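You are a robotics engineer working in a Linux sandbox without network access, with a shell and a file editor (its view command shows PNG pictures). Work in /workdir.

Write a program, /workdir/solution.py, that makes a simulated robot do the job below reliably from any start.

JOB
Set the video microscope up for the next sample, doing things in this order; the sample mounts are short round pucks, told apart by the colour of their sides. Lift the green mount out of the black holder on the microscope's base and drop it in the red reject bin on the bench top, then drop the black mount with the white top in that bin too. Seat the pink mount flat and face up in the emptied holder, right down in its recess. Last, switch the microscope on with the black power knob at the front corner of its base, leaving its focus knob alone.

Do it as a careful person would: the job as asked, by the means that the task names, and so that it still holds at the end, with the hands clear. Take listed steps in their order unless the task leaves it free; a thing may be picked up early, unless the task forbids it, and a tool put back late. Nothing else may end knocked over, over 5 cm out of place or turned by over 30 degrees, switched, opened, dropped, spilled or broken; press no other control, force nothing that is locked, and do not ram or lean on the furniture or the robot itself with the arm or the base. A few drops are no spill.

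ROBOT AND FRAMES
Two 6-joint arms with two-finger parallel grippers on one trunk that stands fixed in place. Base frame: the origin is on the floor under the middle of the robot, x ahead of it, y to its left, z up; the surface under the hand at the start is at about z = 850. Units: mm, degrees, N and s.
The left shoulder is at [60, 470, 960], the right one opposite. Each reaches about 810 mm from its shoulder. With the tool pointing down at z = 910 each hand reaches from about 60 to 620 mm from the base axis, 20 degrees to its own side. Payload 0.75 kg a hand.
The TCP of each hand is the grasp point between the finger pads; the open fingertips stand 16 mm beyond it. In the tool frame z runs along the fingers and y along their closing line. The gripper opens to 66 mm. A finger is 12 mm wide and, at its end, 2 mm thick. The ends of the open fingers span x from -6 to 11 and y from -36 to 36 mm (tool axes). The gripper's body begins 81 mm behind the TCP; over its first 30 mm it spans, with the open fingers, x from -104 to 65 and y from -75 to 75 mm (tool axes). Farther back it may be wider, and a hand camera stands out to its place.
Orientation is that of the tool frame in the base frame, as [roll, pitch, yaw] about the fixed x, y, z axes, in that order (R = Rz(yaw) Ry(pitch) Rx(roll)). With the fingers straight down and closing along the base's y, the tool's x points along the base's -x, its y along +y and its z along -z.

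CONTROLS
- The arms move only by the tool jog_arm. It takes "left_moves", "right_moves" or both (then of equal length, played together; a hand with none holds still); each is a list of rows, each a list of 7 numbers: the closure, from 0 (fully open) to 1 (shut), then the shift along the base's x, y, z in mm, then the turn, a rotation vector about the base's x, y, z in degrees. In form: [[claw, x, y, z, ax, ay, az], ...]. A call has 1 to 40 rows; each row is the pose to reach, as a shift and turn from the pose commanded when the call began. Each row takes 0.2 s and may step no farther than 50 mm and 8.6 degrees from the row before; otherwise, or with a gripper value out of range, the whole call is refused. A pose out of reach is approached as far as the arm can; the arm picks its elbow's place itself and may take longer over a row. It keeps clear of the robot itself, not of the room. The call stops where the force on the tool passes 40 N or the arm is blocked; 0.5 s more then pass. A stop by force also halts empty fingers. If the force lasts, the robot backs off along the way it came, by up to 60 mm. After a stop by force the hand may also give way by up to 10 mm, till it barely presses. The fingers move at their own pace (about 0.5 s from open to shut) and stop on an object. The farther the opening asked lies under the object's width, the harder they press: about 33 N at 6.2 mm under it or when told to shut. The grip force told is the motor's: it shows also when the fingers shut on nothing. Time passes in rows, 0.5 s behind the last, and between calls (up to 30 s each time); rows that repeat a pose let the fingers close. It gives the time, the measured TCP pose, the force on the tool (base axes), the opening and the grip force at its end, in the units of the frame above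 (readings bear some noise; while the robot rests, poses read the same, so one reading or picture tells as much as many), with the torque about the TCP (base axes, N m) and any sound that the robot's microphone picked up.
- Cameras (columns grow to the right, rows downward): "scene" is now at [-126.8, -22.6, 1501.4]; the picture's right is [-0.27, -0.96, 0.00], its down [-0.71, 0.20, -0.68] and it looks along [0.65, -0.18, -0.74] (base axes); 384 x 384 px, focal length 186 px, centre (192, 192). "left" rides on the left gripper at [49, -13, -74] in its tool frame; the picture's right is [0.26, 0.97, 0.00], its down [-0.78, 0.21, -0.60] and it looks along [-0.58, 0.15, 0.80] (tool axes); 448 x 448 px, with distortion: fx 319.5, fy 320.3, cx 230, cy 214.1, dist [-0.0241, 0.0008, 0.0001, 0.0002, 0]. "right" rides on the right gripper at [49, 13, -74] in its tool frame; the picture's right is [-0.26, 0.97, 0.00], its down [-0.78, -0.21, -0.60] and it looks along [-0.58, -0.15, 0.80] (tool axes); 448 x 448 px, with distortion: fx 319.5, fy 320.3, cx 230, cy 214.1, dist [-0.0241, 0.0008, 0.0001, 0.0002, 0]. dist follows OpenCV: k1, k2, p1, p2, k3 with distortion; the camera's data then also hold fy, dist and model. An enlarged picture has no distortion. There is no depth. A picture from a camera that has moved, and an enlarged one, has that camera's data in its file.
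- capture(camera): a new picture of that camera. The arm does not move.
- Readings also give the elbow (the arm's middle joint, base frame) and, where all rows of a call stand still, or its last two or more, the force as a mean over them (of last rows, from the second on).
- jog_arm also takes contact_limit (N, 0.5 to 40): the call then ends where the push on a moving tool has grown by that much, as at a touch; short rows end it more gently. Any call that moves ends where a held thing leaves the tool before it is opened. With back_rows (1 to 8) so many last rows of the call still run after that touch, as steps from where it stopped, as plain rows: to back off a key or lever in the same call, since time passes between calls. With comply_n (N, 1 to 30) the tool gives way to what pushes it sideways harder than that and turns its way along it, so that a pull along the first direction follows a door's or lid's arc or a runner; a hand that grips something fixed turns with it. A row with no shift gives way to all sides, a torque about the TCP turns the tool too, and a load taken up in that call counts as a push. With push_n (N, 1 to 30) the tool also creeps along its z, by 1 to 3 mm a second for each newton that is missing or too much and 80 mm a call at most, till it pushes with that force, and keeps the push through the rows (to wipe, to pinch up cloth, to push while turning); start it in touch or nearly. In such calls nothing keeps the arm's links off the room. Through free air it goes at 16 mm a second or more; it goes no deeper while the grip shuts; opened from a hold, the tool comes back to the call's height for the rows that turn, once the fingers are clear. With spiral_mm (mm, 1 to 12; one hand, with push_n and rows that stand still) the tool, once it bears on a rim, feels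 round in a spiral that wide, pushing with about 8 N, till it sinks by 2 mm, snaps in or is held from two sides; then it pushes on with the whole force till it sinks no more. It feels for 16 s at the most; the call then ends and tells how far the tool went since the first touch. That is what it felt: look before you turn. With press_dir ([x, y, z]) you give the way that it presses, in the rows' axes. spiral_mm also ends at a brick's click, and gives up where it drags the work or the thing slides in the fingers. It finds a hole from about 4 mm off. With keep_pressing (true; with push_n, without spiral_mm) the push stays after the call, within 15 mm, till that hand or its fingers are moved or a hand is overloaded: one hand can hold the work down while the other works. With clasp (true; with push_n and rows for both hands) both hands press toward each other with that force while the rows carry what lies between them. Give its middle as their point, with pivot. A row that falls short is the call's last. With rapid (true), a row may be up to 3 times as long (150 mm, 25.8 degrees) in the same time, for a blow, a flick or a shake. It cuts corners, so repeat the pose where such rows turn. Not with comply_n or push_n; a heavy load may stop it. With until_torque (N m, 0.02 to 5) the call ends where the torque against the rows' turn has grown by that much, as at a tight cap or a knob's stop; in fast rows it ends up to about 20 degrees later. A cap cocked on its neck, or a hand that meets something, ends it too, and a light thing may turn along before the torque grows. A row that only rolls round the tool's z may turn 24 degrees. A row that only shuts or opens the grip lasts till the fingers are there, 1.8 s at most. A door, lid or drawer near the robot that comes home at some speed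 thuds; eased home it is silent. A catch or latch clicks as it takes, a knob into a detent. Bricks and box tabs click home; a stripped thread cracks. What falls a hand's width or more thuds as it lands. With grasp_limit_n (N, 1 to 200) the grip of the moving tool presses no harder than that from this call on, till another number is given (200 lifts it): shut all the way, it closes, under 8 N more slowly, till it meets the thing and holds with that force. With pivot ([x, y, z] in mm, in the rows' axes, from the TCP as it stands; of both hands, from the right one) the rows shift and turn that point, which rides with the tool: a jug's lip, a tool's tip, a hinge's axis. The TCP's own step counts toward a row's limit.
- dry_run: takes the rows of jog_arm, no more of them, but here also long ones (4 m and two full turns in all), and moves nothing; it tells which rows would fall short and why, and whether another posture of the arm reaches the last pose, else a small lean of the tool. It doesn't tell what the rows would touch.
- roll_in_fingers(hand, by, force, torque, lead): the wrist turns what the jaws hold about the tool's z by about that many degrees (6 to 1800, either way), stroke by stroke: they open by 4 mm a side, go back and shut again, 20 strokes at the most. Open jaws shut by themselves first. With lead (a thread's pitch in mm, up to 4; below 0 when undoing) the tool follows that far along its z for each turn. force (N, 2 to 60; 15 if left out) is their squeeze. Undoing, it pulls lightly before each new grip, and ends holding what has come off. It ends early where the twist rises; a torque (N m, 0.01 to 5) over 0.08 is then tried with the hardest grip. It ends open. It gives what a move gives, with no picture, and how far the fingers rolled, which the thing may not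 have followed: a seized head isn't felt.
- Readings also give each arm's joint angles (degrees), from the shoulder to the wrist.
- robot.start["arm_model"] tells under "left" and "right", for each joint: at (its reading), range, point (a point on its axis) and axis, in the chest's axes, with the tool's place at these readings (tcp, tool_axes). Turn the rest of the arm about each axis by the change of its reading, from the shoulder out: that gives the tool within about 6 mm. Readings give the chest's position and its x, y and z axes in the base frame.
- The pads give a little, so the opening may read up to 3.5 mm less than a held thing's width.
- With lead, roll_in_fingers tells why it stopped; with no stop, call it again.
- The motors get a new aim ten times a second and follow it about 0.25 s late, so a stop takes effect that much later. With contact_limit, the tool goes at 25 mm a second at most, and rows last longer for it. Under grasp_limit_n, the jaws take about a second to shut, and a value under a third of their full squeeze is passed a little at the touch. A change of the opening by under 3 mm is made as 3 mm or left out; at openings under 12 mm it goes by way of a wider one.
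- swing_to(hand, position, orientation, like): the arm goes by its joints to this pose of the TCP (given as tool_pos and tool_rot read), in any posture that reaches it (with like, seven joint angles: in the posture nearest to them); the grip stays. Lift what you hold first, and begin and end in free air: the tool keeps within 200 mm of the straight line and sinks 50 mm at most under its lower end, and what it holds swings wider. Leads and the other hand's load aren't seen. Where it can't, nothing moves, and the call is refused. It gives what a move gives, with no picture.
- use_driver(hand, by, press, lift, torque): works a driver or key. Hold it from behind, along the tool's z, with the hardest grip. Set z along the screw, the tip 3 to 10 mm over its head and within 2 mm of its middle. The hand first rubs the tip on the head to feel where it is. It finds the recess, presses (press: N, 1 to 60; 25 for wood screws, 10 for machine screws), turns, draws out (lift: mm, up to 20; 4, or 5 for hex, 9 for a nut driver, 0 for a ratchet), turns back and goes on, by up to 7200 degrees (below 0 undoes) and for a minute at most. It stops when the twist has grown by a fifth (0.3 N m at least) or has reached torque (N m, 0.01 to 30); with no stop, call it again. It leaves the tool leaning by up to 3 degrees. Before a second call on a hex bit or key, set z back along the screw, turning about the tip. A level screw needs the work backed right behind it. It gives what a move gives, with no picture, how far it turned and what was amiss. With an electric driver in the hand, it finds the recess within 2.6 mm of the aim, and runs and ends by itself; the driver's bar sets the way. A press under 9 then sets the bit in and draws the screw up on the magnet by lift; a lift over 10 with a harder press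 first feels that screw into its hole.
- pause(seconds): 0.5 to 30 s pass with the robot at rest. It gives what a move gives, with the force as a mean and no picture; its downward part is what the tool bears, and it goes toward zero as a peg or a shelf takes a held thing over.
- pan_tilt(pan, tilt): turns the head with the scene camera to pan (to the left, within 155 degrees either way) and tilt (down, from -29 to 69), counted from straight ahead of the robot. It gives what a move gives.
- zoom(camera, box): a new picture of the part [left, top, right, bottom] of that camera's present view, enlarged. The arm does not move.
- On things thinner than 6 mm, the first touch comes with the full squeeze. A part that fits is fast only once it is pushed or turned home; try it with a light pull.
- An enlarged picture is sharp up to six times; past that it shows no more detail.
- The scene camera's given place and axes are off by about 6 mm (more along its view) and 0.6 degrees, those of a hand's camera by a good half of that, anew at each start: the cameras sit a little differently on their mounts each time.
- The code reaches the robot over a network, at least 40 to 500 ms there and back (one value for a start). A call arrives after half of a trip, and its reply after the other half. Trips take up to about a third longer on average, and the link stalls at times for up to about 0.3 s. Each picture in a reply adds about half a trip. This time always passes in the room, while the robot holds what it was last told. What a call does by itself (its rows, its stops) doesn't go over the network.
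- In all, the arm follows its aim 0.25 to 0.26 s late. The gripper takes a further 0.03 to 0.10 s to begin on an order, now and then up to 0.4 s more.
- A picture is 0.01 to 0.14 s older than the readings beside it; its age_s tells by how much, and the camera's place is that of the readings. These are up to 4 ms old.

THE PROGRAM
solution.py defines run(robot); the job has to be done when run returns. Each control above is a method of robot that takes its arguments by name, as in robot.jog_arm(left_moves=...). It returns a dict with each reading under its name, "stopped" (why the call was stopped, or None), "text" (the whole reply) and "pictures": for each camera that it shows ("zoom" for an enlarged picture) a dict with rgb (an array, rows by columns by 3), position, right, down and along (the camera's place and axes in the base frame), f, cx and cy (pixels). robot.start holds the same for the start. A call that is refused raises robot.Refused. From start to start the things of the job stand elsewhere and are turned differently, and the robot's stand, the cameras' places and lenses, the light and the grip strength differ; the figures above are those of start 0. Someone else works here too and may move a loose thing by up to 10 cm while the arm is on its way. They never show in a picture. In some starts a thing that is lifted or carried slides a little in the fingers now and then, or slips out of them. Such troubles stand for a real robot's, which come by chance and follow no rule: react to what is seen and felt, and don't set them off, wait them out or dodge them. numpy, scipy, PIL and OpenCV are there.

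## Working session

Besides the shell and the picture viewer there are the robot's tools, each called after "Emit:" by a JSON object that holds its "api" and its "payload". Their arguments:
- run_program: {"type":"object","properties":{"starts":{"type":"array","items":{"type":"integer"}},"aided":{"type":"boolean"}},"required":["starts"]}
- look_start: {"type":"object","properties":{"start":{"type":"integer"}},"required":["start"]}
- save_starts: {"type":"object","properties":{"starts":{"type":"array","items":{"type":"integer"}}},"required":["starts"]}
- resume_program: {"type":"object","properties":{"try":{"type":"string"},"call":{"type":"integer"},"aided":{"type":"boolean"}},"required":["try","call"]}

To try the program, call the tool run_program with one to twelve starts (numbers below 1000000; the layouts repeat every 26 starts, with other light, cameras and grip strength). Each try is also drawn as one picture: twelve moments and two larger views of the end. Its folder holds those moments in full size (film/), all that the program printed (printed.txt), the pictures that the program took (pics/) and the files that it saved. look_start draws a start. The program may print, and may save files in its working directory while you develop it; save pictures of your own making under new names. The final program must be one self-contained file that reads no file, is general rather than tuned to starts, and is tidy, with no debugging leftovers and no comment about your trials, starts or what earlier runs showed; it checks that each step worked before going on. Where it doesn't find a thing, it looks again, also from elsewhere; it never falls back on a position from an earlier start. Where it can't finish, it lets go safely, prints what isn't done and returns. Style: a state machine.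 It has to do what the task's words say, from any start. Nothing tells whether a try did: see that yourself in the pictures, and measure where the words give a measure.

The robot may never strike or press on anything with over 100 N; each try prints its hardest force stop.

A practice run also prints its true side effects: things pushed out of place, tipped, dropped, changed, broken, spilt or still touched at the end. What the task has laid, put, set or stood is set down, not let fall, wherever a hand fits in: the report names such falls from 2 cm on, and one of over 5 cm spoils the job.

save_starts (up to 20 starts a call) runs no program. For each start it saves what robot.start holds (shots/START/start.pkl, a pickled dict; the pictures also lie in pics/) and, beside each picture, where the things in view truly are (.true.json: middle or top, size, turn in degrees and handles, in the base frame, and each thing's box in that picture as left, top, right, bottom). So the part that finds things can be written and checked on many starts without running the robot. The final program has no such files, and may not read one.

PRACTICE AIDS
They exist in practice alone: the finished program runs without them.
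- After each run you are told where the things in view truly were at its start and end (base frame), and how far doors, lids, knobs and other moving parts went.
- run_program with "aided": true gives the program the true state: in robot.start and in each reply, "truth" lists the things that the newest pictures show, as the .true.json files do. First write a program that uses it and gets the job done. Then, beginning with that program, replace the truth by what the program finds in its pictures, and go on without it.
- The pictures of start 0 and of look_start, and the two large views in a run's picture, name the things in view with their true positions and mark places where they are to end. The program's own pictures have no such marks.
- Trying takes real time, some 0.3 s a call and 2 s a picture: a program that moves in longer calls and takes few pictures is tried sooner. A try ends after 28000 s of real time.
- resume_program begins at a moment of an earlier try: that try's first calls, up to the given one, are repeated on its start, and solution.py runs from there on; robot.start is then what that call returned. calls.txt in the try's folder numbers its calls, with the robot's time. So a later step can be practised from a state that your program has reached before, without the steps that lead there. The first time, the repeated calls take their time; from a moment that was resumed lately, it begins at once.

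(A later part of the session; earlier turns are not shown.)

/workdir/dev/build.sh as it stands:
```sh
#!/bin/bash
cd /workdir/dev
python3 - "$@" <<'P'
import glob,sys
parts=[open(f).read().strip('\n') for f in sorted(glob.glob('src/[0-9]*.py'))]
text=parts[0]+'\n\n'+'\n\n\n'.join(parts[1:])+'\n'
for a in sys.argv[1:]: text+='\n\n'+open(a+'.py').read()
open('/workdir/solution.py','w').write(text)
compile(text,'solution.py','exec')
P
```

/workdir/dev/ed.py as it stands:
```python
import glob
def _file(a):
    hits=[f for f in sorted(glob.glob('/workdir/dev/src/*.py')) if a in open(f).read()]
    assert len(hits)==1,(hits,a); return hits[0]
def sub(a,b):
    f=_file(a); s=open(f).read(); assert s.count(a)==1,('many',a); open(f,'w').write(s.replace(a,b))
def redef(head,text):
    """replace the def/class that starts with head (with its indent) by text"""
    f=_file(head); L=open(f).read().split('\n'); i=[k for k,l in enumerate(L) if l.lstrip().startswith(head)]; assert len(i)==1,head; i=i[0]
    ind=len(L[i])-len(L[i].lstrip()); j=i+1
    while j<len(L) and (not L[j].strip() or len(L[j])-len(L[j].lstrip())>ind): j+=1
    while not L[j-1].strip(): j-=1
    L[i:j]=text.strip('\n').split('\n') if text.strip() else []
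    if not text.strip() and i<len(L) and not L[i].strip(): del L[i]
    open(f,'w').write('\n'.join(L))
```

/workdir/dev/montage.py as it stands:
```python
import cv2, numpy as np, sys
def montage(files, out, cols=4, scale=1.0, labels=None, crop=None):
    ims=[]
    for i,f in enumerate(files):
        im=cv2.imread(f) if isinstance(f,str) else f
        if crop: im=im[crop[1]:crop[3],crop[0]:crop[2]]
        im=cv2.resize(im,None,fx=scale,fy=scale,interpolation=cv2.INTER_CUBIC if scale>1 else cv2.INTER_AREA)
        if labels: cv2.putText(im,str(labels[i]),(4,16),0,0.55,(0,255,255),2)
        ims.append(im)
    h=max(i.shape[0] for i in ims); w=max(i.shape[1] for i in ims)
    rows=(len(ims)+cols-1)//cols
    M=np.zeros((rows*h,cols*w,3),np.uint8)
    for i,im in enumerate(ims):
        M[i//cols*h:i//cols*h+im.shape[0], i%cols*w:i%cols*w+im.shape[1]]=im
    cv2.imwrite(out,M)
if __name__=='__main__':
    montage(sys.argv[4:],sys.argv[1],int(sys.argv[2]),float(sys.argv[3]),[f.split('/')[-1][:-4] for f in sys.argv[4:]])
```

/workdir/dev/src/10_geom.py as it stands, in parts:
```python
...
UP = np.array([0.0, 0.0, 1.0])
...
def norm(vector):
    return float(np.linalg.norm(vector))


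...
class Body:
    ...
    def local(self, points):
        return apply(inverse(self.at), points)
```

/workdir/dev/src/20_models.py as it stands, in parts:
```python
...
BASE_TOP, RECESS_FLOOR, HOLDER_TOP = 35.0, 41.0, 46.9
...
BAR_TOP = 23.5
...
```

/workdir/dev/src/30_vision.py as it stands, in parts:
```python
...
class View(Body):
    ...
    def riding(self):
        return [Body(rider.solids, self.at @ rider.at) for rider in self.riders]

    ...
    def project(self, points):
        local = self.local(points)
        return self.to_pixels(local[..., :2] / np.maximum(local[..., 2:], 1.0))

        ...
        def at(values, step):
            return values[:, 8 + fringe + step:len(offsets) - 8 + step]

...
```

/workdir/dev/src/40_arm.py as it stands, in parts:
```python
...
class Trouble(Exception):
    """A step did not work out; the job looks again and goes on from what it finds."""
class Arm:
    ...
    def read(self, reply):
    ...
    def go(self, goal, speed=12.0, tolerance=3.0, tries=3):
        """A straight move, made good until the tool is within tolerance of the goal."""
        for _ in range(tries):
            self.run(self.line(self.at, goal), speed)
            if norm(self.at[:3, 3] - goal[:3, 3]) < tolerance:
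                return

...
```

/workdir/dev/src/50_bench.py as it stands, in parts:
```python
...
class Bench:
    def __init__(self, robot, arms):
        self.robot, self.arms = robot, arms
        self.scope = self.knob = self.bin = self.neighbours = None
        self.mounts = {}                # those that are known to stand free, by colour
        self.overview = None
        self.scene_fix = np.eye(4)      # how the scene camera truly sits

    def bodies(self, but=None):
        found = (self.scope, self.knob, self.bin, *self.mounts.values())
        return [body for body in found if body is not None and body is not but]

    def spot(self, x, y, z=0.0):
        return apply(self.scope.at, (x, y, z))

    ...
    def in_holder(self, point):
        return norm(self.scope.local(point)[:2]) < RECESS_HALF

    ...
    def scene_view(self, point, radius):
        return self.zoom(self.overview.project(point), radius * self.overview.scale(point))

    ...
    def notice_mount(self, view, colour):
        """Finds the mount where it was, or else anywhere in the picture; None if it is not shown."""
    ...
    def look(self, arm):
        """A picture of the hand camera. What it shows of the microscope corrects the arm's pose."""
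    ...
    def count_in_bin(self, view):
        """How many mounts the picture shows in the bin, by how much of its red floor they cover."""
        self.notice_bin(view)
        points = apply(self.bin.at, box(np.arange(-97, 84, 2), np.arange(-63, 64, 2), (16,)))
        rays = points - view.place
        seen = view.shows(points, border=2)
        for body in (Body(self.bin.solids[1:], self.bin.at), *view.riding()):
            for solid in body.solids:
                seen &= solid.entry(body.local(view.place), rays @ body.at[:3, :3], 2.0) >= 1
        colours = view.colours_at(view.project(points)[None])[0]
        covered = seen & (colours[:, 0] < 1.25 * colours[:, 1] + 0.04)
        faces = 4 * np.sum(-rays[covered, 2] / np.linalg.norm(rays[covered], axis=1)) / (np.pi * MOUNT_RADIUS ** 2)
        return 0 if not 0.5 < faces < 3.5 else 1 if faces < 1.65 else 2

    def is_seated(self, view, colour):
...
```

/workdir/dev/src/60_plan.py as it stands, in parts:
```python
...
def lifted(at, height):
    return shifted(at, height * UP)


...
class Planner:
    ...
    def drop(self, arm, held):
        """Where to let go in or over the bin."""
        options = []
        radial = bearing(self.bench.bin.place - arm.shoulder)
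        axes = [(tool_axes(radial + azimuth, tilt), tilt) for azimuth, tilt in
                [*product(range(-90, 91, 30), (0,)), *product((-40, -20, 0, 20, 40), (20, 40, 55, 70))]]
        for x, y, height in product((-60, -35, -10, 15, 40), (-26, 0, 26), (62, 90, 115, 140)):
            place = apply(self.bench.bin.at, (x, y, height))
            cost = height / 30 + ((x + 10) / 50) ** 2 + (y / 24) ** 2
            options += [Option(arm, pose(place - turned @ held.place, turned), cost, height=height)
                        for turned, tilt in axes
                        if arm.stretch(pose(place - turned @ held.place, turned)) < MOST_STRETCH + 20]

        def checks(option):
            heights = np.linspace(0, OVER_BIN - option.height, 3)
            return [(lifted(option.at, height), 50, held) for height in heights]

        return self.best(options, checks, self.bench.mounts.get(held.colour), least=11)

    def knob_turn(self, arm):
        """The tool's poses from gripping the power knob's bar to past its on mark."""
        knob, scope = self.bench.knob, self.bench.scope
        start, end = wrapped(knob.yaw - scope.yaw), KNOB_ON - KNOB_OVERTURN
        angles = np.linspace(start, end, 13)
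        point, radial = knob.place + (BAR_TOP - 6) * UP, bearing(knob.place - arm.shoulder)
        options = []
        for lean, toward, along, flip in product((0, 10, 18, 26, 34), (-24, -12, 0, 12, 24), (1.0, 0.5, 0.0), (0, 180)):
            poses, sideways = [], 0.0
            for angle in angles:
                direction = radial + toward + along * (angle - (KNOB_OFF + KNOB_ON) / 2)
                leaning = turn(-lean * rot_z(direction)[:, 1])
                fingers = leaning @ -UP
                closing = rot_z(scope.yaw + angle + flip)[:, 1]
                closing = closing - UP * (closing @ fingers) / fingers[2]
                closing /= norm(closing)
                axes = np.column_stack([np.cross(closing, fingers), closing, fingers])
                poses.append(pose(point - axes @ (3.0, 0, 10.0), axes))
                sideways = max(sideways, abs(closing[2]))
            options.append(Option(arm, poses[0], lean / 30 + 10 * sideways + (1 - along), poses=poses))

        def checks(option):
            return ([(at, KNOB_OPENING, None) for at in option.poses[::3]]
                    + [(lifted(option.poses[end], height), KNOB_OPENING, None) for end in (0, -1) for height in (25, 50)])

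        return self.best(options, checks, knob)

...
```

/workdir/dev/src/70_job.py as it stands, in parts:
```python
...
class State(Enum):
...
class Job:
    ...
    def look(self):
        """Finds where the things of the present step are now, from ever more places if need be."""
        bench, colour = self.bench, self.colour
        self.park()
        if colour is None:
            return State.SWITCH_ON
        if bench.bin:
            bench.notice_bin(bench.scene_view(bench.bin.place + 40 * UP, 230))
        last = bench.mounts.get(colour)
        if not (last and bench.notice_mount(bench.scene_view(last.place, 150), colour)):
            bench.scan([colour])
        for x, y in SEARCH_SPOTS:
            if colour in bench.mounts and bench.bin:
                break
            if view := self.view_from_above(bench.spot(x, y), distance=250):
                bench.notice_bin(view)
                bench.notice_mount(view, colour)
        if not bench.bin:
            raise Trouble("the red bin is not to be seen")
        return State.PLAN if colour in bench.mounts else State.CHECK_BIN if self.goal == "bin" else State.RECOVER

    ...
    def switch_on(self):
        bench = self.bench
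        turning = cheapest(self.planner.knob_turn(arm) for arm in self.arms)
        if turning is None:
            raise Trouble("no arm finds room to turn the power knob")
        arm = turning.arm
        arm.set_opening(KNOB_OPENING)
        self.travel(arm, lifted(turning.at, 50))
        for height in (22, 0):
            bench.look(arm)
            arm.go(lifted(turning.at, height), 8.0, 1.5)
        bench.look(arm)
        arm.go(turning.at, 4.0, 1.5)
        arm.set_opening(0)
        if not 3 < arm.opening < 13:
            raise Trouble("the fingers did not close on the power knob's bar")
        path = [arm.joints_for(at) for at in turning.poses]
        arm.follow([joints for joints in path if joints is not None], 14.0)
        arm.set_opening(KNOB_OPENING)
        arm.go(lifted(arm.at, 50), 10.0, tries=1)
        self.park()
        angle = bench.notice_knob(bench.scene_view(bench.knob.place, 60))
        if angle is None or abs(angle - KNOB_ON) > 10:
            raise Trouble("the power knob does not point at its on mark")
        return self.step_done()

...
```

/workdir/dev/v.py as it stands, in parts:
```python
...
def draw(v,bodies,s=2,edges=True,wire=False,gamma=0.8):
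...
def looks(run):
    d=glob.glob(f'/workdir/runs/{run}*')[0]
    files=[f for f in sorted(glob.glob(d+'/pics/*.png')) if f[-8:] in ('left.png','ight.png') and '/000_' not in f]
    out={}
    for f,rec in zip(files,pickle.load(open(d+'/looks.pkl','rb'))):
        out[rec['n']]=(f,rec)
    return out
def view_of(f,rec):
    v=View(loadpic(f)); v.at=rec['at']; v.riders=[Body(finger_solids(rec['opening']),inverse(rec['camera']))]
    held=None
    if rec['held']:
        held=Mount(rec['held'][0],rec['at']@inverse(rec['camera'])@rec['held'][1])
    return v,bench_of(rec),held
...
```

View /workdir/dev/m.png

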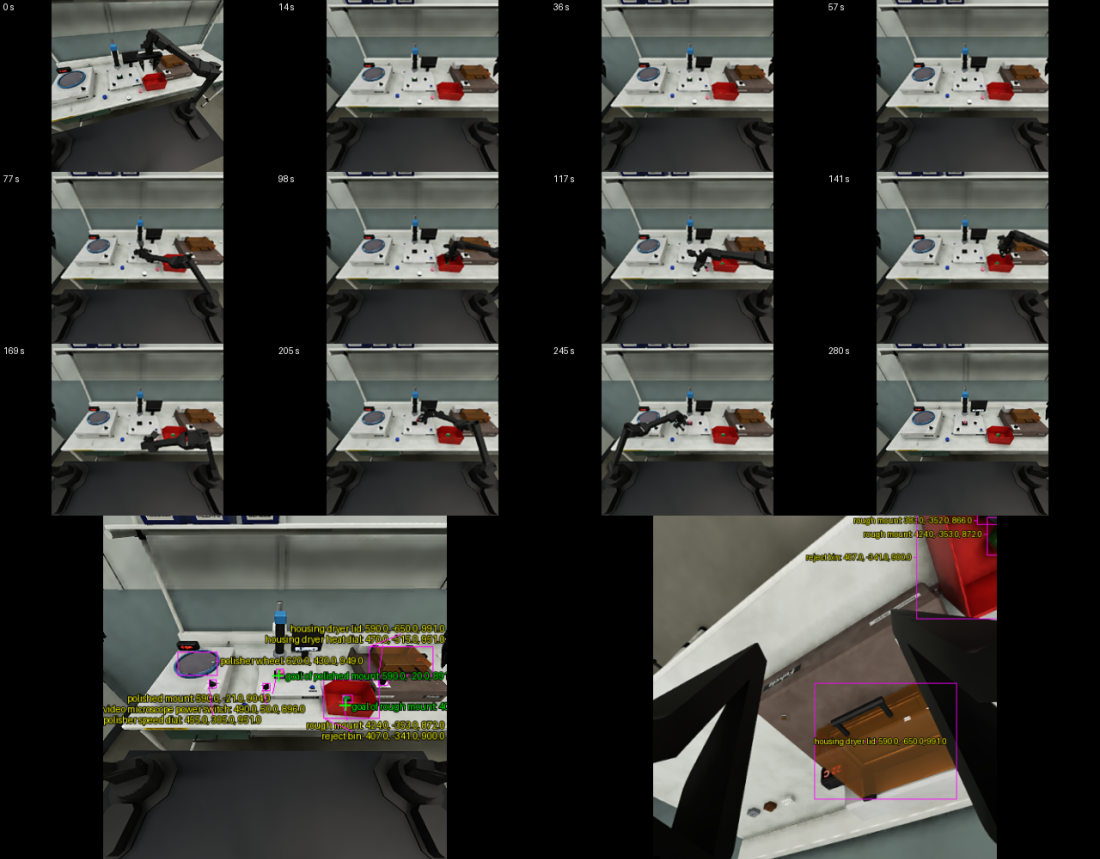

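```bash
cd /workdir; grep -v 'open' runs/012_start6/log.txt | sed -n '/== SEAT/,$p' | sed 's/dq \[[^]]*\]//' | cut -c1-150 | tail -42; cd dev; python3 - <<'P'
exec(open('/workdir/dev/v.py').read())
ims=[]
for run,n in (('012_start0',152),('012_start0',157),('012_start6',-1)):
    L=looks(run); n=list(L)[-1] if n<0 else n
    v,B,h=view_of(*L[n]); u=v.project(B.knob.place+12*UP); s=1.8
    ims.append(cv2.getRectSubPix(draw(v,B.bodies()+v.riding(),s,gamma=.45),(380,380),tuple(((u+.5)*s).tolist())))
montage(ims,'m.png',3)
P
```

```text
  275   look#163 l anch True corr [-1.1  0.9 -0.1  0.1 -0.1 -0.2] held 0.97 [ 9.  -0.1  9.1] tilt 0.8 at [-17.   75.5 105.5]
  278   mv l 52mm -> [580.4 206.3 947.4] az-78 t60 err [-0.6 -0.7 -0.5]  F [-12, 4, 3] w35.6
  279   look#166 l anch True corr [ 0.2 -0.   0.3 -0.1 -0.1  0.1] held 0.96 [ 9.  -0.2  9.2] tilt 0.5 at [-7.4 28.6 85.3]
  281   mv l 35mm -> [586.2 178.2 927. ] az-78 t60 err [-1.4  0.6 -1.4]  F [-19, 7, 3] w35.6
  282   mv l 2mm -> [587.5 177.4 928.3] az-77 t60 err [-0.2 -0.2 -0.1]  F [-17, 6, 2] w35.6
  283   look#170 l anch True corr [ 0.4 -0.7  0.2 -0.1  0.   0. ] held 0.94 [ 8.1  0.3 10.3] tilt 0.2 at [ 1.1 -2.2 66.2]
  284   mv l 4mm -> [589.9 178.7 930.6] az-77 t60 err [ 3.1 -0.2  4.4]  F [14, -5, -6] w35.6
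  286   look#173 l anch True corr [ 0.1  0.2  0.1 -0.   0.  -0. ] held 0.95 [ 8.1  0.3 10.4] tilt 0.8 at [ 3.4 -0.1 68.6]
  287   mv l 7mm -> [585.9 180.  924.7] az-78 t60 err [-0.9  1.  -1.5]  F [10, -3, -7] w35.6
  288   look#176 l anch True corr [-0.2 -0.   0.4 -0.1 -0.  -0. ] held 0.89 [ 8.  -0.4 10.5] tilt 0.4 at [-1.8  0.7 62.9]
  289   mv l 2mm -> [587.2 178.9 925.1] az-77 t60 err [-0.3 -0.4 -1.1]  F [-20, 4, 2] w35.6
  291   look#179 l anch True corr [ 0.4 -0.5 -0.  -0.1 -0.1 -0. ] held 0.91 [ 8.1 -0.  10.4] tilt 0.4 at [ 0.5 -0.6 62.8]
  292   mv l 9mm -> [587.6 178.  916.3] az-77 t60 err [ 0.6 -1.   1.6]  F [7, -1, 7] w35.6
  294   look#182 l anch True corr [0.  0.2 0.  0.  0.1 0. ] held 0.67 [ 8.7 -0.3  9.5] tilt 0.3 at [ 0.1  0.2 54. ]
  297   mv l 34mm -> [579.7 207.4 929.5] az-77 t60 err [-0.7 -0.9 -1.5]  F [19, -5, -6] w57.6
  298   look#186 l anch True corr [-0.2  0.5  0.3  0.2 -0.   0.1] 
  298    mount#186 pink pink [587.9 175.2 904.1] z1.000
  298    seated#186 True (array([-0.2,  1.5, 54.4]), '0.9')
  301   mv l 56mm -> [569.2 254.1 959.8] az-77 t60 err [0.3 0.  2.2]  F [19, -3, -5] w57.6
  301 == LOOK call 187 step 3 real 828
  306   mv l 470mm -> [ 290.4  559.5 1182.9] az20 t0 err [ 0.4 -0.5  2.9]  F [-8, -4, -14] w57.6
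  306 == SWITCH_ON call 188 step 3 real 838
  312   mv l 432mm -> [486.4 246.7 959.3] az44 t18 err [-2.6  0.9 -3.6]  F [-14, 12, -4] w29.6
  313   look#192 l anch True corr [ 0.6 -1.4 -0.5 -0.4 -0.2  0.2] 
  315   mv l 23mm -> [491.5 244.  936.1] az44 t18 err [ 2.5 -1.8  1.2]  F [2, -2, 8] w29.6
  316   mv l 4mm -> [488.9 245.8 938.3] az44 t18 err [-0.1 -0.   3.3]  F [16, -10, -3] w29.6
  317   mv l 6mm -> [486.4 245.3 932.7] az44 t18 err [-2.6 -0.5 -2.2]  F [2, -1, 5] w29.6
  318   look#197 l anch True corr [ 0.1  0.7 -1.7  0.  -0.  -0. ] 
  320   mv l 19mm -> [489.8 244.6 912.1] az44 t18 err [ 0.8 -1.2 -0.8]  F [2, -3, 5] w29.6
  321   mv l 5mm -> [489.7 245.6 917.1] az44 t18 err [ 0.8 -0.2  4.2]  F [17, -13, -2] w29.6
  322   mv l 4mm -> [490.3 244.5 912.9] az44 t18 err [ 1.3 -1.3 -0.1]  F [-13, 11, -1] w29.6
  323   look#202 l anch True corr [ 0.3  0.2 -0.2  0.1  0.1 -0.1] 
  324   mv l 4mm -> [487.6 246.9 912.3] az44 t18 err [-1.4  1.1 -0.7]  F [18, -12, 0] w29.6
  325   mv l 3mm -> [490.  246.3 913. ] az44 t18 err [1.1 0.5 0.1]  F [-14, 10, 0] w29.6
  334   SOUND ['heard: click']
  336   mv l 1mm -> [490.2 246.1 913. ] az-51 t18 err [ 1.  -0.   0.1]  F [-18, 9, 0] w10.2
  340   mv l 52mm -> [494.3 241.4 966.7] az-54 t18 err [ 2.9 -2.3  1.8]  F [0, -1, -10] w30.2
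  344   mv l 435mm -> [ 290.2  561.3 1179.3] az19 t0 err [ 0.2  1.3 -0.7]  F [-8, -5, -13] w30.2
  344    knob#211 -45.755605704752554
  344 == FINISH call 211 step 4 real 925
  344 PRINT The job is done.
  344 end calls 211 real 925 [[0.11, 1.35, 0.3, 0.11, 0.11, 0.28], [0.17, 1.16, 0.67, 0.11, 0.11, 0.16]]
```

View /workdir/dev/m.png

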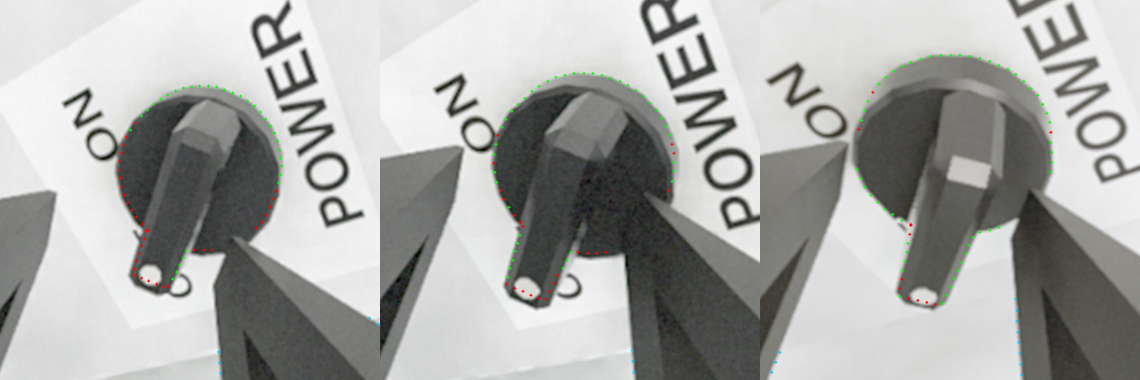

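```bash
cd /workdir/dev; python3 - <<'P'
from ed import *
sub('''        for height in (22, 0):
            bench.look(arm)
            arm.go(lifted(turning.at, height), 8.0, 1.5)
        bench.look(arm)
        arm.go(turning.at, 4.0, 1.5)
''','''        for height in (20, 20, 20, 0):
            bench.look(arm)
            if height == 0 or norm((turning.at - arm.at)[:2, 3]) > 1.5 or arm.at[2, 3] > turning.at[2, 3] + 26:
                arm.go(lifted(turning.at, height), 6.0, tries=1)
        if norm((turning.at - arm.at)[:3, 3]) > 4:
            arm.go(turning.at, 4.0, tries=1)
''')
sub("knob.place + (BAR_TOP - 6) * UP","knob.place + (BAR_TOP - 4.5) * UP")
sub("        arm.go(lifted(arm.at, 50), 10.0, tries=1)\n","        arm.go(lifted(arm.at, 50), 10.0, 10.0)\n")
sub('''            cost = height / 30 + ((x + 10) / 50) ** 2 + (y / 24) ** 2
''','''            cost = height / 30 + ((x + 10) / 50) ** 2 + (y / 24) ** 2
            cost += sum(max(48 - norm(other[:2] - (x, y)), 0) / 8 for other in self.bench.pile)
''')
sub('''        return 0 if not 0.5 < faces < 3.5 else 1 if faces < 1.65 else 2
''','''        if not 0.5 < faces < 3.5:
            return 0
        self.pile = [self.bin.local(np.median(points[covered], axis=0))]
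        return 1 if faces < 1.65 else 2
''')
sub('''        self.overview = None
''','''        self.pile = []                  # where something lies in the bin, in its frame
        self.overview = None
''')
sub('''        if colour is None:
            return State.SWITCH_ON
''','''        if colour is None:
            pink = bench.notice_mount(bench.scene_view(bench.spot(0, 0, HOLDER_TOP), 150), "pink")
            if pink is None or bench.in_holder(pink.place):     # the lens may hide the holder
                return State.SWITCH_ON
            self.step -= 1
            raise Trouble("the pink mount is no longer in the holder")
''')
P
./build.sh dbg
```

```text
(no output)
```

Emit:
{"api": "run_program", "payload": {"starts": [1,2,3,4,5,7,13,19], "aided": true}}

```text
start 1: the program ran to its end; ended at 344 s after 169 calls; force stops 0; side effects: none; picture: runs/013_start1/film.png
truly, at the start (base frame, mm): rough mount middle [590.0, -20.0, 904.0], turned 0.0 degrees; micrograph bench reject bin top [518.0, -367.0, 853.0], turned 81.0 degrees; rough mount middle [359.0, -175.0, 863.0], turned -171.0 degrees; polished mount middle [372.0, -369.0, 863.0], turned 159.0 degrees; video microscope stage top [590.0, -20.0, 891.0], turned -90.0 degrees; video microscope power switch middle [490.0, 50.0, 896.0], turned to 0.0 degrees (shut 0.0, open 90.0); polisher speed dial middle [455.0, 305.0, 951.0], turned to 0.0 degrees (shut 0.0, open 120.0); video microscope capture button middle [490.0, -190.0, 892.0], slid to -0.0 (shut 0.0, open 5.0); reject bin middle [528.0, -369.0, 900.0], turned 81.0 degrees; polisher wheel middle [620.0, 430.0, 949.0], turned to 0.0 degrees (shut 0.0, open 360.0); video microscope focus dial middle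 [590.0, -140.0, 896.0], turned to 0.0 degrees (shut 0.0, open 120.0); housing dryer heat dial middle [470.0, -515.0, 951.0], turned to 0.0 degrees (shut 0.0, open 120.0); polished mount middle [380.0, 150.0, 863.0], turned 0.0 degrees
truly, at the end (base frame, mm): rough mount middle [482.0, -363.0, 866.0], turned -22.0 degrees; micrograph bench reject bin top [518.0, -367.0, 853.0], turned 81.0 degrees; rough mount middle [541.0, -372.0, 866.0], turned 134.0 degrees; polished mount middle [590.0, -20.0, 904.0], turned -48.0 degrees; video microscope stage top [590.0, -20.0, 891.0], turned -90.0 degrees; video microscope power switch middle [490.0, 50.0, 896.0], turned to 90.0 degrees (shut 0.0, open 90.0); housing dryer heat dial middle [470.0, -515.0, 951.0], turned to 0.0 degrees (shut 0.0, open 120.0); housing dryer lid middle [590.0, -650.0, 991.0], turned to -0.0 degrees (shut 0.0, open 85.0); polisher speed dial middle [455.0, 305.0, 951.0], turned to 0.0 degrees (shut 0.0, open 120.0); reject bin middle [528.0, -369.0, 900.0], turned 81.0 degrees; polisher wheel middle [620.0, 430.0, 949.0], turned to 0.0 degrees (shut 0.0, open 360.0)
truly, parts that move: video microscope power switch turns from 0 (shut) to 90 (open) degrees: 0 at the start, 0 to 90 on the way, 90 at the end; polisher speed dial turns from 0 (shut) to 120 (open) degrees: 0 at the start, 0 to 0 on the way, 0 at the end; video microscope capture button slides from 0 (shut) to 5 (open) mm: -0 at the start, -0 to -0 on the way, -0 at the end; polisher wheel turns from 0 (shut) to 360 (open) degrees: 0 at the start, 0 to 0 on the way, 0 at the end; video microscope focus dial turns from 0 (shut) to 120 (open) degrees: 0 at the start, 0 to 0 on the way, 0 at the end; housing dryer heat dial turns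 from 0 (shut) to 120 (open) degrees: 0 at the start, 0 to 0 on the way, 0 at the end; housing dryer lid turns from 0 (shut) to 85 (open) degrees: -0 at the start, -0 to -0 on the way, -0 at the end; micrograph bench left drawer slides from 0 (shut) to 340 (open) mm: 0 at the start, 0 to 0 on the way, 0 at the end
The job is done.

start 2: the program ran to its end; ended at 564 s after 290 calls; force stops 0; side effects: none; picture: runs/013_start2/film.png
truly, at the start (base frame, mm): rough mount middle [590.0, 280.0, 904.0], turned 0.0 degrees; rough mount middle [332.0, 90.0, 863.0], turned -38.0 degrees; polished mount middle [412.0, 64.0, 863.0], turned -106.0 degrees; video microscope stage top [590.0, 280.0, 891.0], turned -90.0 degrees; video microscope power switch middle [490.0, 350.0, 896.0], turned to 0.0 degrees (shut 0.0, open 90.0); video microscope capture button middle [490.0, 110.0, 892.0], slid to -0.0 (shut 0.0, open 5.0); housing dryer lid middle [590.0, -350.0, 991.0], turned to -0.0 degrees (shut 0.0, open 85.0); housing dryer heat dial middle [470.0, -215.0, 951.0], turned to 0.0 degrees (shut 0.0, open 120.0); polished mount middle [380.0, 450.0, 863.0], turned 0.0 degrees; video microscope focus dial middle [590.0, 160.0, 896.0], turned to 0.0 degrees (shut 0.0, open 120.0)
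truly, at the end (base frame, mm): polished mount middle [589.0, 281.0, 904.0], turned 161.0 degrees; video microscope stage top [590.0, 280.0, 891.0], turned -90.0 degrees; video microscope power switch middle [490.0, 350.0, 896.0], turned to 90.0 degrees (shut 0.0, open 90.0); polisher speed dial middle [455.0, 605.0, 951.0], turned to 0.0 degrees (shut 0.0, open 120.0); polished mount middle [380.0, 450.0, 863.0], turned 0.0 degrees; housing dryer lid middle [590.0, -350.0, 991.0], turned to -0.0 degrees (shut 0.0, open 85.0); polisher wheel middle [620.0, 730.0, 949.0], turned to 0.0 degrees (shut 0.0, open 360.0)
truly, parts that move: video microscope power switch turns from 0 (shut) to 90 (open) degrees: 0 at the start, 0 to 90 on the way, 90 at the end; video microscope capture button slides from 0 (shut) to 5 (open) mm: -0 at the start, -0 to -0 on the way, -0 at the end; housing dryer lid turns from 0 (shut) to 85 (open) degrees: -0 at the start, -0 to -0 on the way, -0 at the end; housing dryer heat dial turns from 0 (shut) to 120 (open) degrees: 0 at the start, 0 to 0 on the way, 0 at the end; video microscope focus dial turns from 0 (shut) to 120 (open) degrees: 0 at the start, 0 to 0 on the way, 0 at the end; polisher wheel turns from 0 (shut) to 360 (open) degrees: 0 at the start, 0 to 0 on the way, 0 at the end; polisher speed dial turns from 0 (shut) to 120 (open) degrees: 0 at the start, 0 to 0 on the way, 0 at the end; micrograph bench left drawer slides from 0 (shut) to 340 (open) mm: 0 at the start, 0 to 0 on the way, 0 at the end
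CHECK_BIN: the green mount is not to be seen in the bin
The green mount was let go in the bin and is nowhere else, but the bin hides it.
CHECK_BIN: the black mount is not to be seen in the bin
The black mount was let go in the bin and is nowhere else, but the bin hides it.
SWITCH_ON: the power knob does not point at its on mark
The job is done.

start 3: the program ran to its end; ended at 344 s after 168 calls; force stops 0; side effects: none; picture: runs/013_start3/film.png
truly, at the start (base frame, mm): rough mount middle [590.0, 280.0, 904.0], turned 0.0 degrees; rough mount middle [368.0, 106.0, 863.0], turned -173.0 degrees; polished mount middle [308.0, -28.0, 863.0], turned 156.0 degrees; video microscope stage top [590.0, 280.0, 891.0], turned -90.0 degrees; video microscope power switch middle [490.0, 350.0, 896.0], turned to 0.0 degrees (shut 0.0, open 90.0); polished mount middle [380.0, 450.0, 863.0], turned 0.0 degrees; housing dryer lid middle [590.0, -350.0, 991.0], turned to -0.0 degrees (shut 0.0, open 85.0); polisher speed dial middle [455.0, 605.0, 951.0], turned to 0.0 degrees (shut 0.0, open 120.0); housing dryer heat dial middle [470.0, -215.0, 951.0], turned to 0.0 degrees (shut 0.0, open 120.0)
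truly, at the end (base frame, mm): rough mount middle [381.0, 9.0, 866.0], turned -177.0 degrees; rough mount middle [444.0, -97.0, 872.0], turned -163.0 degrees; polished mount middle [308.0, -28.0, 863.0], turned 156.0 degrees; video microscope stage top [590.0, 280.0, 891.0], turned -90.0 degrees; video microscope power switch middle [490.0, 350.0, 896.0], turned to 0.0 degrees (shut 0.0, open 90.0); polisher speed dial middle [455.0, 605.0, 951.0], turned to 0.0 degrees (shut 0.0, open 120.0); polished mount middle [380.0, 450.0, 863.0], turned 0.0 degrees; housing dryer lid middle [590.0, -350.0, 991.0], turned to -0.0 degrees (shut 0.0, open 85.0); polisher wheel middle [620.0, 730.0, 949.0], turned to 0.0 degrees (shut 0.0, open 360.0)
truly, parts that move: video microscope power switch turns from 0 (shut) to 90 (open) degrees: 0 at the start, 0 to 0 on the way, 0 at the end; housing dryer lid turns from 0 (shut) to 85 (open) degrees: -0 at the start, -0 to -0 on the way, -0 at the end; polisher speed dial turns from 0 (shut) to 120 (open) degrees: 0 at the start, 0 to 0 on the way, 0 at the end; housing dryer heat dial turns from 0 (shut) to 120 (open) degrees: 0 at the start, 0 to 0 on the way, 0 at the end; polisher wheel turns from 0 (shut) to 360 (open) degrees: 0 at the start, 0 to 0 on the way, 0 at the end; video microscope capture button slides from 0 (shut) to 5 (open) mm: -0 at the start, -0 to -0 on the way, -0 at the end; video microscope focus dial turns from 0 (shut) to 120 (open) degrees: 0 at the start, 0 to 0 on the way, 0 at the end; micrograph bench left drawer slides from 0 (shut) to 340 (open) mm: 0 at the start, 0 to 0 on the way, 0 at the end
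CHECK_BIN: the black mount is not to be seen in the bin
PICK: the black mount is no longer there
PICK: the black mount is no longer there
Not done: the black mount is not in the reject bin; the pink mount is not seated in the holder; the microscope is not switched on.

start 4: the program ran to its end; ended at 329 s after 195 calls; force stops 0; side effects: none; picture: runs/013_start4/film.png
truly, at the start (base frame, mm): rough mount middle [590.0, -20.0, 904.0], turned 0.0 degrees; micrograph bench reject bin top [516.0, -346.0, 853.0], turned -108.0 degrees; rough mount middle [296.0, -115.0, 863.0], turned 104.0 degrees; polished mount middle [315.0, -188.0, 863.0], turned 119.0 degrees; video microscope stage top [590.0, -20.0, 891.0], turned -90.0 degrees; video microscope power switch middle [490.0, 50.0, 896.0], turned to 0.0 degrees (shut 0.0, open 90.0); polisher speed dial middle [455.0, 305.0, 951.0], turned to 0.0 degrees (shut 0.0, open 120.0); polisher wheel middle [620.0, 430.0, 949.0], turned to 0.0 degrees (shut 0.0, open 360.0); video microscope capture button middle [490.0, -190.0, 892.0], slid to -0.0 (shut 0.0, open 5.0); reject bin middle [507.0, -343.0, 900.0], turned -108.0 degrees; video microscope focus dial middle [590.0, -140.0, 896.0], turned to 0.0 degrees (shut 0.0, open 120.0); housing dryer heat dial middle [470.0, -515.0, 951.0], turned to 0.0 degrees (shut 0.0, open 120.0); micrograph bench left drawer middle [451.0, 340.0, 741.0], slid to 0.0 (shut 0.0, open 340.0); polished mount middle [380.0, 150.0, 863.0], turned 0.0 degrees
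truly, at the end (base frame, mm): rough mount middle [498.0, -337.0, 872.0], turned -43.0 degrees; micrograph bench reject bin top [516.0, -346.0, 853.0], turned -108.0 degrees; rough mount middle [576.0, -366.0, 872.0], turned 79.0 degrees; polished mount middle [589.0, -19.0, 904.0], turned 165.0 degrees; video microscope stage top [590.0, -20.0, 891.0], turned -90.0 degrees; video microscope power switch middle [490.0, 50.0, 896.0], turned to 90.0 degrees (shut 0.0, open 90.0); housing dryer heat dial middle [470.0, -515.0, 951.0], turned to 0.0 degrees (shut 0.0, open 120.0); housing dryer lid middle [590.0, -650.0, 991.0], turned to -0.0 degrees (shut 0.0, open 85.0); polisher speed dial middle [455.0, 305.0, 951.0], turned to 0.0 degrees (shut 0.0, open 120.0); polisher wheel middle [620.0, 430.0, 949.0], turned to 0.0 degrees (shut 0.0, open 360.0); reject bin middle [507.0, -343.0, 900.0], turned -108.0 degrees
truly, parts that move: video microscope power switch turns from 0 (shut) to 90 (open) degrees: 0 at the start, 0 to 90 on the way, 90 at the end; polisher speed dial turns from 0 (shut) to 120 (open) degrees: 0 at the start, 0 to 0 on the way, 0 at the end; polisher wheel turns from 0 (shut) to 360 (open) degrees: 0 at the start, 0 to 0 on the way, 0 at the end; video microscope capture button slides from 0 (shut) to 5 (open) mm: -0 at the start, -0 to -0 on the way, -0 at the end; video microscope focus dial turns from 0 (shut) to 120 (open) degrees: 0 at the start, 0 to 0 on the way, 0 at the end; housing dryer heat dial turns from 0 (shut) to 120 (open) degrees: 0 at the start, 0 to 0 on the way, 0 at the end; micrograph bench left drawer slides from 0 (shut) to 340 (open) mm: 0 at the start, 0 to 0 on the way, 0 at the end; housing dryer lid turns from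 0 (shut) to 85 (open) degrees: -0 at the start, -0 to -0 on the way, -0 at the end
The job is done.

start 5: the program ran to its end; ended at 335 s after 197 calls; force stops 0; side effects: none; picture: runs/013_start5/film.png
truly, at the start (base frame, mm): rough mount middle [690.0, 180.0, 904.0], turned 0.0 degrees; micrograph bench reject bin top [539.0, -185.0, 853.0], turned -70.0 degrees; rough mount middle [467.0, 51.0, 863.0], turned 150.0 degrees; polished mount middle [502.0, -13.0, 863.0], turned 57.0 degrees; video microscope stage top [690.0, 180.0, 891.0], turned -90.0 degrees; video microscope power switch middle [590.0, 250.0, 896.0], turned to 0.0 degrees (shut 0.0, open 90.0); polished mount middle [480.0, 350.0, 863.0], turned 0.0 degrees; reject bin middle [530.0, -188.0, 900.0], turned -70.0 degrees; video microscope capture button middle [590.0, 10.0, 892.0], slid to -0.0 (shut 0.0, open 5.0); housing dryer heat dial middle [570.0, -315.0, 951.0], turned to 0.0 degrees (shut 0.0, open 120.0)
truly, at the end (base frame, mm): rough mount middle [467.0, -219.0, 872.0], turned -74.0 degrees; micrograph bench reject bin top [539.0, -185.0, 853.0], turned -70.0 degrees; rough mount middle [512.0, -226.0, 872.0], turned 93.0 degrees; polished mount middle [691.0, 180.0, 904.0], turned 65.0 degrees; video microscope stage top [690.0, 180.0, 891.0], turned -90.0 degrees; video microscope power switch middle [590.0, 250.0, 896.0], turned to 90.0 degrees (shut 0.0, open 90.0); polisher speed dial middle [555.0, 505.0, 951.0], turned to 0.0 degrees (shut 0.0, open 120.0); polished mount middle [480.0, 350.0, 863.0], turned 0.0 degrees; housing dryer heat dial middle [570.0, -315.0, 951.0], turned to 0.0 degrees (shut 0.0, open 120.0)
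truly, parts that move: video microscope power switch turns from 0 (shut) to 90 (open) degrees: 0 at the start, 0 to 90 on the way, 90 at the end; video microscope capture button slides from 0 (shut) to 5 (open) mm: -0 at the start, -0 to -0 on the way, -0 at the end; housing dryer heat dial turns from 0 (shut) to 120 (open) degrees: 0 at the start, 0 to 0 on the way, 0 at the end; polisher speed dial turns from 0 (shut) to 120 (open) degrees: 0 at the start, 0 to 0 on the way, 0 at the end; video microscope focus dial turns from 0 (shut) to 120 (open) degrees: 0 at the start, 0 to 0 on the way, 0 at the end; micrograph bench left drawer slides from 0 (shut) to 340 (open) mm: 0 at the start, 0 to 0 on the way, 0 at the end; polisher wheel turns from 0 (shut) to 360 (open) degrees: 0 at the start, 0 to 0 on the way, 0 at the end; housing dryer lid turns from 0 (shut) to 85 (open) degrees: -0 at the start, -0 to -0 on the way, -0 at the end
The job is done.

start 7: the program ran to its end; ended at 311 s after 166 calls; force stops 0; side effects: none; picture: runs/013_start7/film.png
truly, at the start (base frame, mm): rough mount middle [640.0, -20.0, 904.0], turned 0.0 degrees; micrograph bench reject bin top [638.0, -379.0, 853.0], turned -90.0 degrees; rough mount middle [388.0, -154.0, 863.0], turned -32.0 degrees; polished mount middle [451.0, -212.0, 863.0], turned 154.0 degrees; video microscope stage top [640.0, -20.0, 891.0], turned -90.0 degrees; video microscope power switch middle [540.0, 50.0, 896.0], turned to 0.0 degrees (shut 0.0, open 90.0); polished mount middle [430.0, 150.0, 863.0], turned 0.0 degrees; polisher speed dial middle [505.0, 305.0, 951.0], turned to 0.0 degrees (shut 0.0, open 120.0); video microscope capture button middle [540.0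, -190.0, 892.0], slid to -0.0 (shut 0.0, open 5.0)
truly, at the end (base frame, mm): rough mount middle [601.0, -357.0, 866.0], turned -44.0 degrees; micrograph bench reject bin top [639.0, -379.0, 853.0], turned -90.0 degrees; rough mount middle [700.0, -407.0, 872.0], turned -74.0 degrees; polished mount middle [451.0, -212.0, 863.0], turned 154.0 degrees; video microscope stage top [640.0, -20.0, 891.0], turned -90.0 degrees; video microscope power switch middle [540.0, 50.0, 896.0], turned to 0.0 degrees (shut 0.0, open 90.0); housing dryer heat dial middle [520.0, -515.0, 951.0], turned to 0.0 degrees (shut 0.0, open 120.0); polisher speed dial middle [505.0, 305.0, 951.0], turned to 0.0 degrees (shut 0.0, open 120.0); housing dryer lid middle [640.0, -650.0, 991.0], turned to -0.0 degrees (shut 0.0, open 85.0)
truly, parts that move: video microscope power switch turns from 0 (shut) to 90 (open) degrees: 0 at the start, 0 to 0 on the way, 0 at the end; polisher speed dial turns from 0 (shut) to 120 (open) degrees: 0 at the start, 0 to 0 on the way, 0 at the end; video microscope capture button slides from 0 (shut) to 5 (open) mm: -0 at the start, -0 to -0 on the way, -0 at the end; housing dryer heat dial turns from 0 (shut) to 120 (open) degrees: 0 at the start, 0 to 0 on the way, 0 at the end; housing dryer lid turns from 0 (shut) to 85 (open) degrees: -0 at the start, -0 to -0 on the way, -0 at the end; micrograph bench left drawer slides from 0 (shut) to 340 (open) mm: 0 at the start, 0 to 0 on the way, 0 at the end; polisher wheel turns from 0 (shut) to 360 (open) degrees: 0 at the start, 0 to 0 on the way, 0 at the end; video microscope focus dial turns from 0 (shut) to 120 (open) degrees: 0 at the start, 0 to 0 on the way, 0 at the end
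CHECK_BIN: the black mount is not to be seen in the bin
PICK: the black mount is no longer there
PICK: the black mount is no longer there
Not done: the black mount is not in the reject bin; the pink mount is not seated in the holder; the microscope is not switched on.

start 13: the program ran to its end; ended at 405 s after 235 calls; force stops 0; side effects: none; picture: runs/013_start13/film.png
truly, at the start (base frame, mm): rough mount middle [590.0, 30.0, 904.0], turned 0.0 degrees; rough mount middle [338.0, -97.0, 863.0], turned -159.0 degrees; polished mount middle [324.0, -171.0, 863.0], turned -180.0 degrees; video microscope stage top [590.0, 30.0, 891.0], turned -90.0 degrees; video microscope power switch middle [490.0, 100.0, 896.0], turned to 0.0 degrees (shut 0.0, open 90.0); polished mount middle [380.0, 200.0, 863.0], turned 0.0 degrees; video microscope capture button middle [490.0, -140.0, 892.0], slid to -0.0 (shut 0.0, open 5.0); polisher speed dial middle [455.0, 355.0, 951.0], turned to 0.0 degrees (shut 0.0, open 120.0); reject bin middle [498.0, -297.0, 900.0], turned -69.0 degrees; video microscope focus dial middle [590.0, -90.0, 896.0], turned to 0.0 degrees (shut 0.0, open 120.0); housing dryer heat dial middle [470.0, -465.0, 951.0], turned to 0.0 degrees (shut 0.0, open 120.0)
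truly, at the end (base frame, mm): rough mount middle [494.0, -302.0, 866.0], turned -3.0 degrees; polished mount middle [589.0, 31.0, 904.0], turned 115.0 degrees; video microscope stage top [590.0, 30.0, 891.0], turned -90.0 degrees; video microscope power switch middle [490.0, 100.0, 896.0], turned to 0.0 degrees (shut 0.0, open 90.0); housing dryer heat dial middle [470.0, -465.0, 951.0], turned to 0.0 degrees (shut 0.0, open 120.0); polisher speed dial middle [455.0, 355.0, 951.0], turned to 0.0 degrees (shut 0.0, open 120.0); housing dryer lid middle [590.0, -600.0, 991.0], turned to -0.0 degrees (shut 0.0, open 85.0); polisher wheel middle [620.0, 480.0, 949.0], turned to 0.0 degrees (shut 0.0, open 360.0)
truly, parts that move: video microscope power switch turns from 0 (shut) to 90 (open) degrees: 0 at the start, 0 to 44.4 on the way, 0 at the end; video microscope capture button slides from 0 (shut) to 5 (open) mm: -0 at the start, -0 to -0 on the way, -0 at the end; polisher speed dial turns from 0 (shut) to 120 (open) degrees: 0 at the start, 0 to 0 on the way, 0 at the end; video microscope focus dial turns from 0 (shut) to 120 (open) degrees: 0 at the start, 0 to 0 on the way, 0 at the end; housing dryer heat dial turns from 0 (shut) to 120 (open) degrees: 0 at the start, 0 to 0 on the way, 0 at the end; polisher wheel turns from 0 (shut) to 360 (open) degrees: 0 at the start, 0 to 0 on the way, 0 at the end; housing dryer lid turns from 0 (shut) to 85 (open) degrees: -0 at the start, -0 to -0 on the way, -0 at the end; micrograph bench left drawer slides from 0 (shut) to 340 (open) mm: 0 at the start, 0 to 0 on the way, 0 at the end
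PICK: the pink mount is no longer there
SWITCH_ON: the power knob does not point at its on mark
SWITCH_ON: the power knob does not point at its on mark
SWITCH_ON: the power knob does not point at its on mark
Not done: the microscope is not switched on.

start 19: the program ran to its end; ended at 355 s after 202 calls; force stops 0; side effects: none; picture: runs/013_start19/film.png
truly, at the start (base frame, mm): rough mount middle [690.0, 180.0, 904.0], turned 0.0 degrees; rough mount middle [424.0, -4.0, 863.0], turned -49.0 degrees; polished mount middle [551.0, -64.0, 863.0], turned 96.0 degrees; video microscope stage top [690.0, 180.0, 891.0], turned -90.0 degrees; video microscope power switch middle [590.0, 250.0, 896.0], turned to 0.0 degrees (shut 0.0, open 90.0); housing dryer heat dial middle [570.0, -315.0, 951.0], turned to 0.0 degrees (shut 0.0, open 120.0); polisher speed dial middle [555.0, 505.0, 951.0], turned to 0.0 degrees (shut 0.0, open 120.0); housing dryer lid middle [690.0, -450.0, 991.0], turned to -0.0 degrees (shut 0.0, open 85.0)
truly, at the end (base frame, mm): rough mount middle [586.0, -180.0, 872.0], turned -77.0 degrees; polished mount middle [551.0, -64.0, 863.0], turned 96.0 degrees; video microscope stage top [690.0, 180.0, 891.0], turned -90.0 degrees; video microscope power switch middle [590.0, 250.0, 896.0], turned to 0.0 degrees (shut 0.0, open 90.0); polisher speed dial middle [555.0, 505.0, 951.0], turned to 0.0 degrees (shut 0.0, open 120.0); polished mount middle [480.0, 350.0, 863.0], turned 0.0 degrees; housing dryer heat dial middle [570.0, -315.0, 951.0], turned to 0.0 degrees (shut 0.0, open 120.0)
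truly, parts that move: video microscope power switch turns from 0 (shut) to 90 (open) degrees: 0 at the start, 0 to 0 on the way, 0 at the end; housing dryer heat dial turns from 0 (shut) to 120 (open) degrees: 0 at the start, 0 to 0 on the way, 0 at the end; polisher speed dial turns from 0 (shut) to 120 (open) degrees: 0 at the start, 0 to 0 on the way, 0 at the end; housing dryer lid turns from 0 (shut) to 85 (open) degrees: -0 at the start, -0 to -0 on the way, -0 at the end; video microscope capture button slides from 0 (shut) to 5 (open) mm: -0 at the start, -0 to -0 on the way, -0 at the end; video microscope focus dial turns from 0 (shut) to 120 (open) degrees: 0 at the start, 0 to 0 on the way, 0 at the end; micrograph bench left drawer slides from 0 (shut) to 340 (open) mm: 0 at the start, 0 to 0 on the way, 0 at the end; polisher wheel turns from 0 (shut) to 360 (open) degrees: 0 at the start, 0 to 0 on the way, 0 at the end
CHECK_BIN: the black mount is not to be seen in the bin
PICK: the black mount is no longer there
PICK: the black mount is no longer there
Not done: the black mount is not in the reject bin; the pink mount is not seated in the holder; the microscope is not switched on.
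```

```bash
cd /workdir; for s in 2 3 7 19; do echo "-- $s"; grep 'inbin\|PRINT\|scan\|route' runs/013_start$s/log.txt | cut -c1-170 | awk '/inbin/{printf "%s=%s ",$2,$3; next}{print}'; done
```

```text
-- 2
    9    scan scope [587.9 275.5 850. ] ['green [587.  275.3 904. ] z1.000', 'black [331.2  86.8 863. ] z1.000', 'pink [410.6  61.  863. ] z1.000', 'blue [379.  444.7 863
   61    route left bin c15.7 az40 t65 58.0 [583.4 272.5 915.6]
inbin#66=0 inbin#69=0 inbin#72=0 inbin#75=0   140 PRINT CHECK_BIN: the green mount is not to be seen in the bin
  151    scan scope [587.9 275.5 850. ] ['black [331.2  86.8 863. ] z1.000', 'pink [410.6  61.  863. ] z1.000', 'blue [379.  444.7 863. ] z1.000']
inbin#108=0 inbin#111=0 inbin#114=0 inbin#117=0   220 PRINT The green mount was let go in the bin and is nowhere else, but the bin hides it.
  225    route right bin c7.1 az64 t30 58.0 [330.8  86.1 873.9]
inbin#147=1 inbin#150=1 inbin#153=1 inbin#156=1   294 PRINT CHECK_BIN: the black mount is not to be seen in the bin
  305    scan scope [587.9 275.5 850. ] ['pink [409.   57.8 862.7] z1.000', 'blue [379.  444.7 863. ] z1.000']
inbin#189=1 inbin#192=1 inbin#196=1 inbin#201=1   399 PRINT The black mount was let go in the bin and is nowhere else, but the bin hides it.
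  404    route left holder c11.0 az26 t60 58.0 [407.2  59.2 874.4]
  525 PRINT SWITCH_ON: the power knob does not point at its on mark
  563 PRINT The job is done.
-- 3
    8    scan scope [583.1 282.7 850. ] ['green [582.  282.6 904. ] z1.000', 'black [363.2 107.8 863. ] z1.000', 'pink [304.3 -25.6 863. ] z1.000', 'blue [372.3 449.9 863
   58    route left bin c11.3 az40 t65 58.0 [578.5 279.6 915.7]
inbin#64=0 inbin#67=0 inbin#71=1   135    route left bin c6.6 az-50 t15 58.0 [363.8 107.1 872.9]
inbin#109=1 inbin#112=1 inbin#116=1 inbin#119=1   220 PRINT CHECK_BIN: the black mount is not to be seen in the bin
  230    scan scope [583.1 282.7 850. ] ['pink [304.3 -25.6 863. ] z1.000', 'blue [372.3 449.9 863. ] z1.000']
  265    route right bin c4.7 az-1 t0 58.0 [ 264.6 -120.1  874.8]
  276 PRINT PICK: the black mount is no longer there
  288    scan scope [583.1 282.7 850. ] ['pink [304.6 -29.6 863. ] z1.000', 'blue [372.3 449.9 863. ] z1.000']
  323    route right bin c4.7 az-1 t0 58.0 [ 264.8 -119.1  874.8]
  334 PRINT PICK: the black mount is no longer there
  344 PRINT Not done: the black mount is not in the reject bin; the pink mount is not seated in the holder; the microscope is not switched on.
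-- 7
   11    scan scope [639.1 -15.8 850. ] ['green [637.  -15.9 904. ] z1.000', 'black [ 388.4 -151.2  863. ] z1.000', 'pink [ 451.5 -208.8  863. ] z1.000', 'blue [428.6 153
   55    route right bin c14.8 az14 t60 58.0 [633.5 -16.7 915.7]
inbin#62=1   101    route right bin c7.1 az44 t15 58.0 [ 388.9 -150.7  872.9]
inbin#94=1 inbin#97=0 inbin#100=1 inbin#103=0   160 PRINT CHECK_BIN: the black mount is not to be seen in the bin
  169    scan scope [639.1 -15.8 850. ] ['pink [ 451.3 -209.3  863. ] z1.000', 'blue [428.6 153.3 863. ] z1.000']
  220    route right bin c5.8 az0 t0 58.0 [ 315.9 -128.1  874.9]
  228 PRINT PICK: the black mount is no longer there
  240    scan scope [639.1 -15.8 850. ] ['pink [ 450.3 -207.5  862.8] z1.000', 'blue [428.6 153.3 863. ] z1.000']
  292    route right bin c5.8 az-0 t0 58.0 [ 316.2 -125.9  874.9]
  300 PRINT PICK: the black mount is no longer there
  311 PRINT Not done: the black mount is not in the reject bin; the pink mount is not seated in the holder; the microscope is not switched on.
-- 19
    8    scan scope [682.6 175.2 850. ] ['green [680.5 175.2 904. ] z1.000', 'black [416.6  -7.4 863. ] z1.000', 'pink [542.7 -66.9 863. ] z1.000', 'blue [473.  345.3 863
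   51    route left bench c20.9 az7 t60 58.0 [676.6 174.8 915.7]
  115    route right bin c10.5 az56 t30 58.0 [429.5  74.4 873.9]
inbin#102=1   167    route right bin c7.6 az76 t30 58.0 [416.3  -8.2 873.9]
inbin#134=1 inbin#137=1 inbin#140=1 inbin#143=1   224 PRINT CHECK_BIN: the black mount is not to be seen in the bin
  233    scan scope [682.6 175.2 850. ] ['pink [542.7 -66.9 863. ] z1.000', 'blue [472.3 339.7 862.8] z1.000']
  270    route left bench c13.1 az0 t15 58.0 [346.5 458.  875.3]
  284 PRINT PICK: the black mount is no longer there
  295    scan scope [682.6 175.2 850. ] ['pink [542.7 -66.9 863. ] z1.000', 'blue [472.3 339.7 862.8] z1.000']
  333    route left bench c13.1 az6 t15 58.0 [345.9 464.1 875.3]
  346 PRINT PICK: the black mount is no longer there
  355 PRINT Not done: the black mount is not in the reject bin; the pink mount is not seated in the holder; the microscope is not switched on.
```

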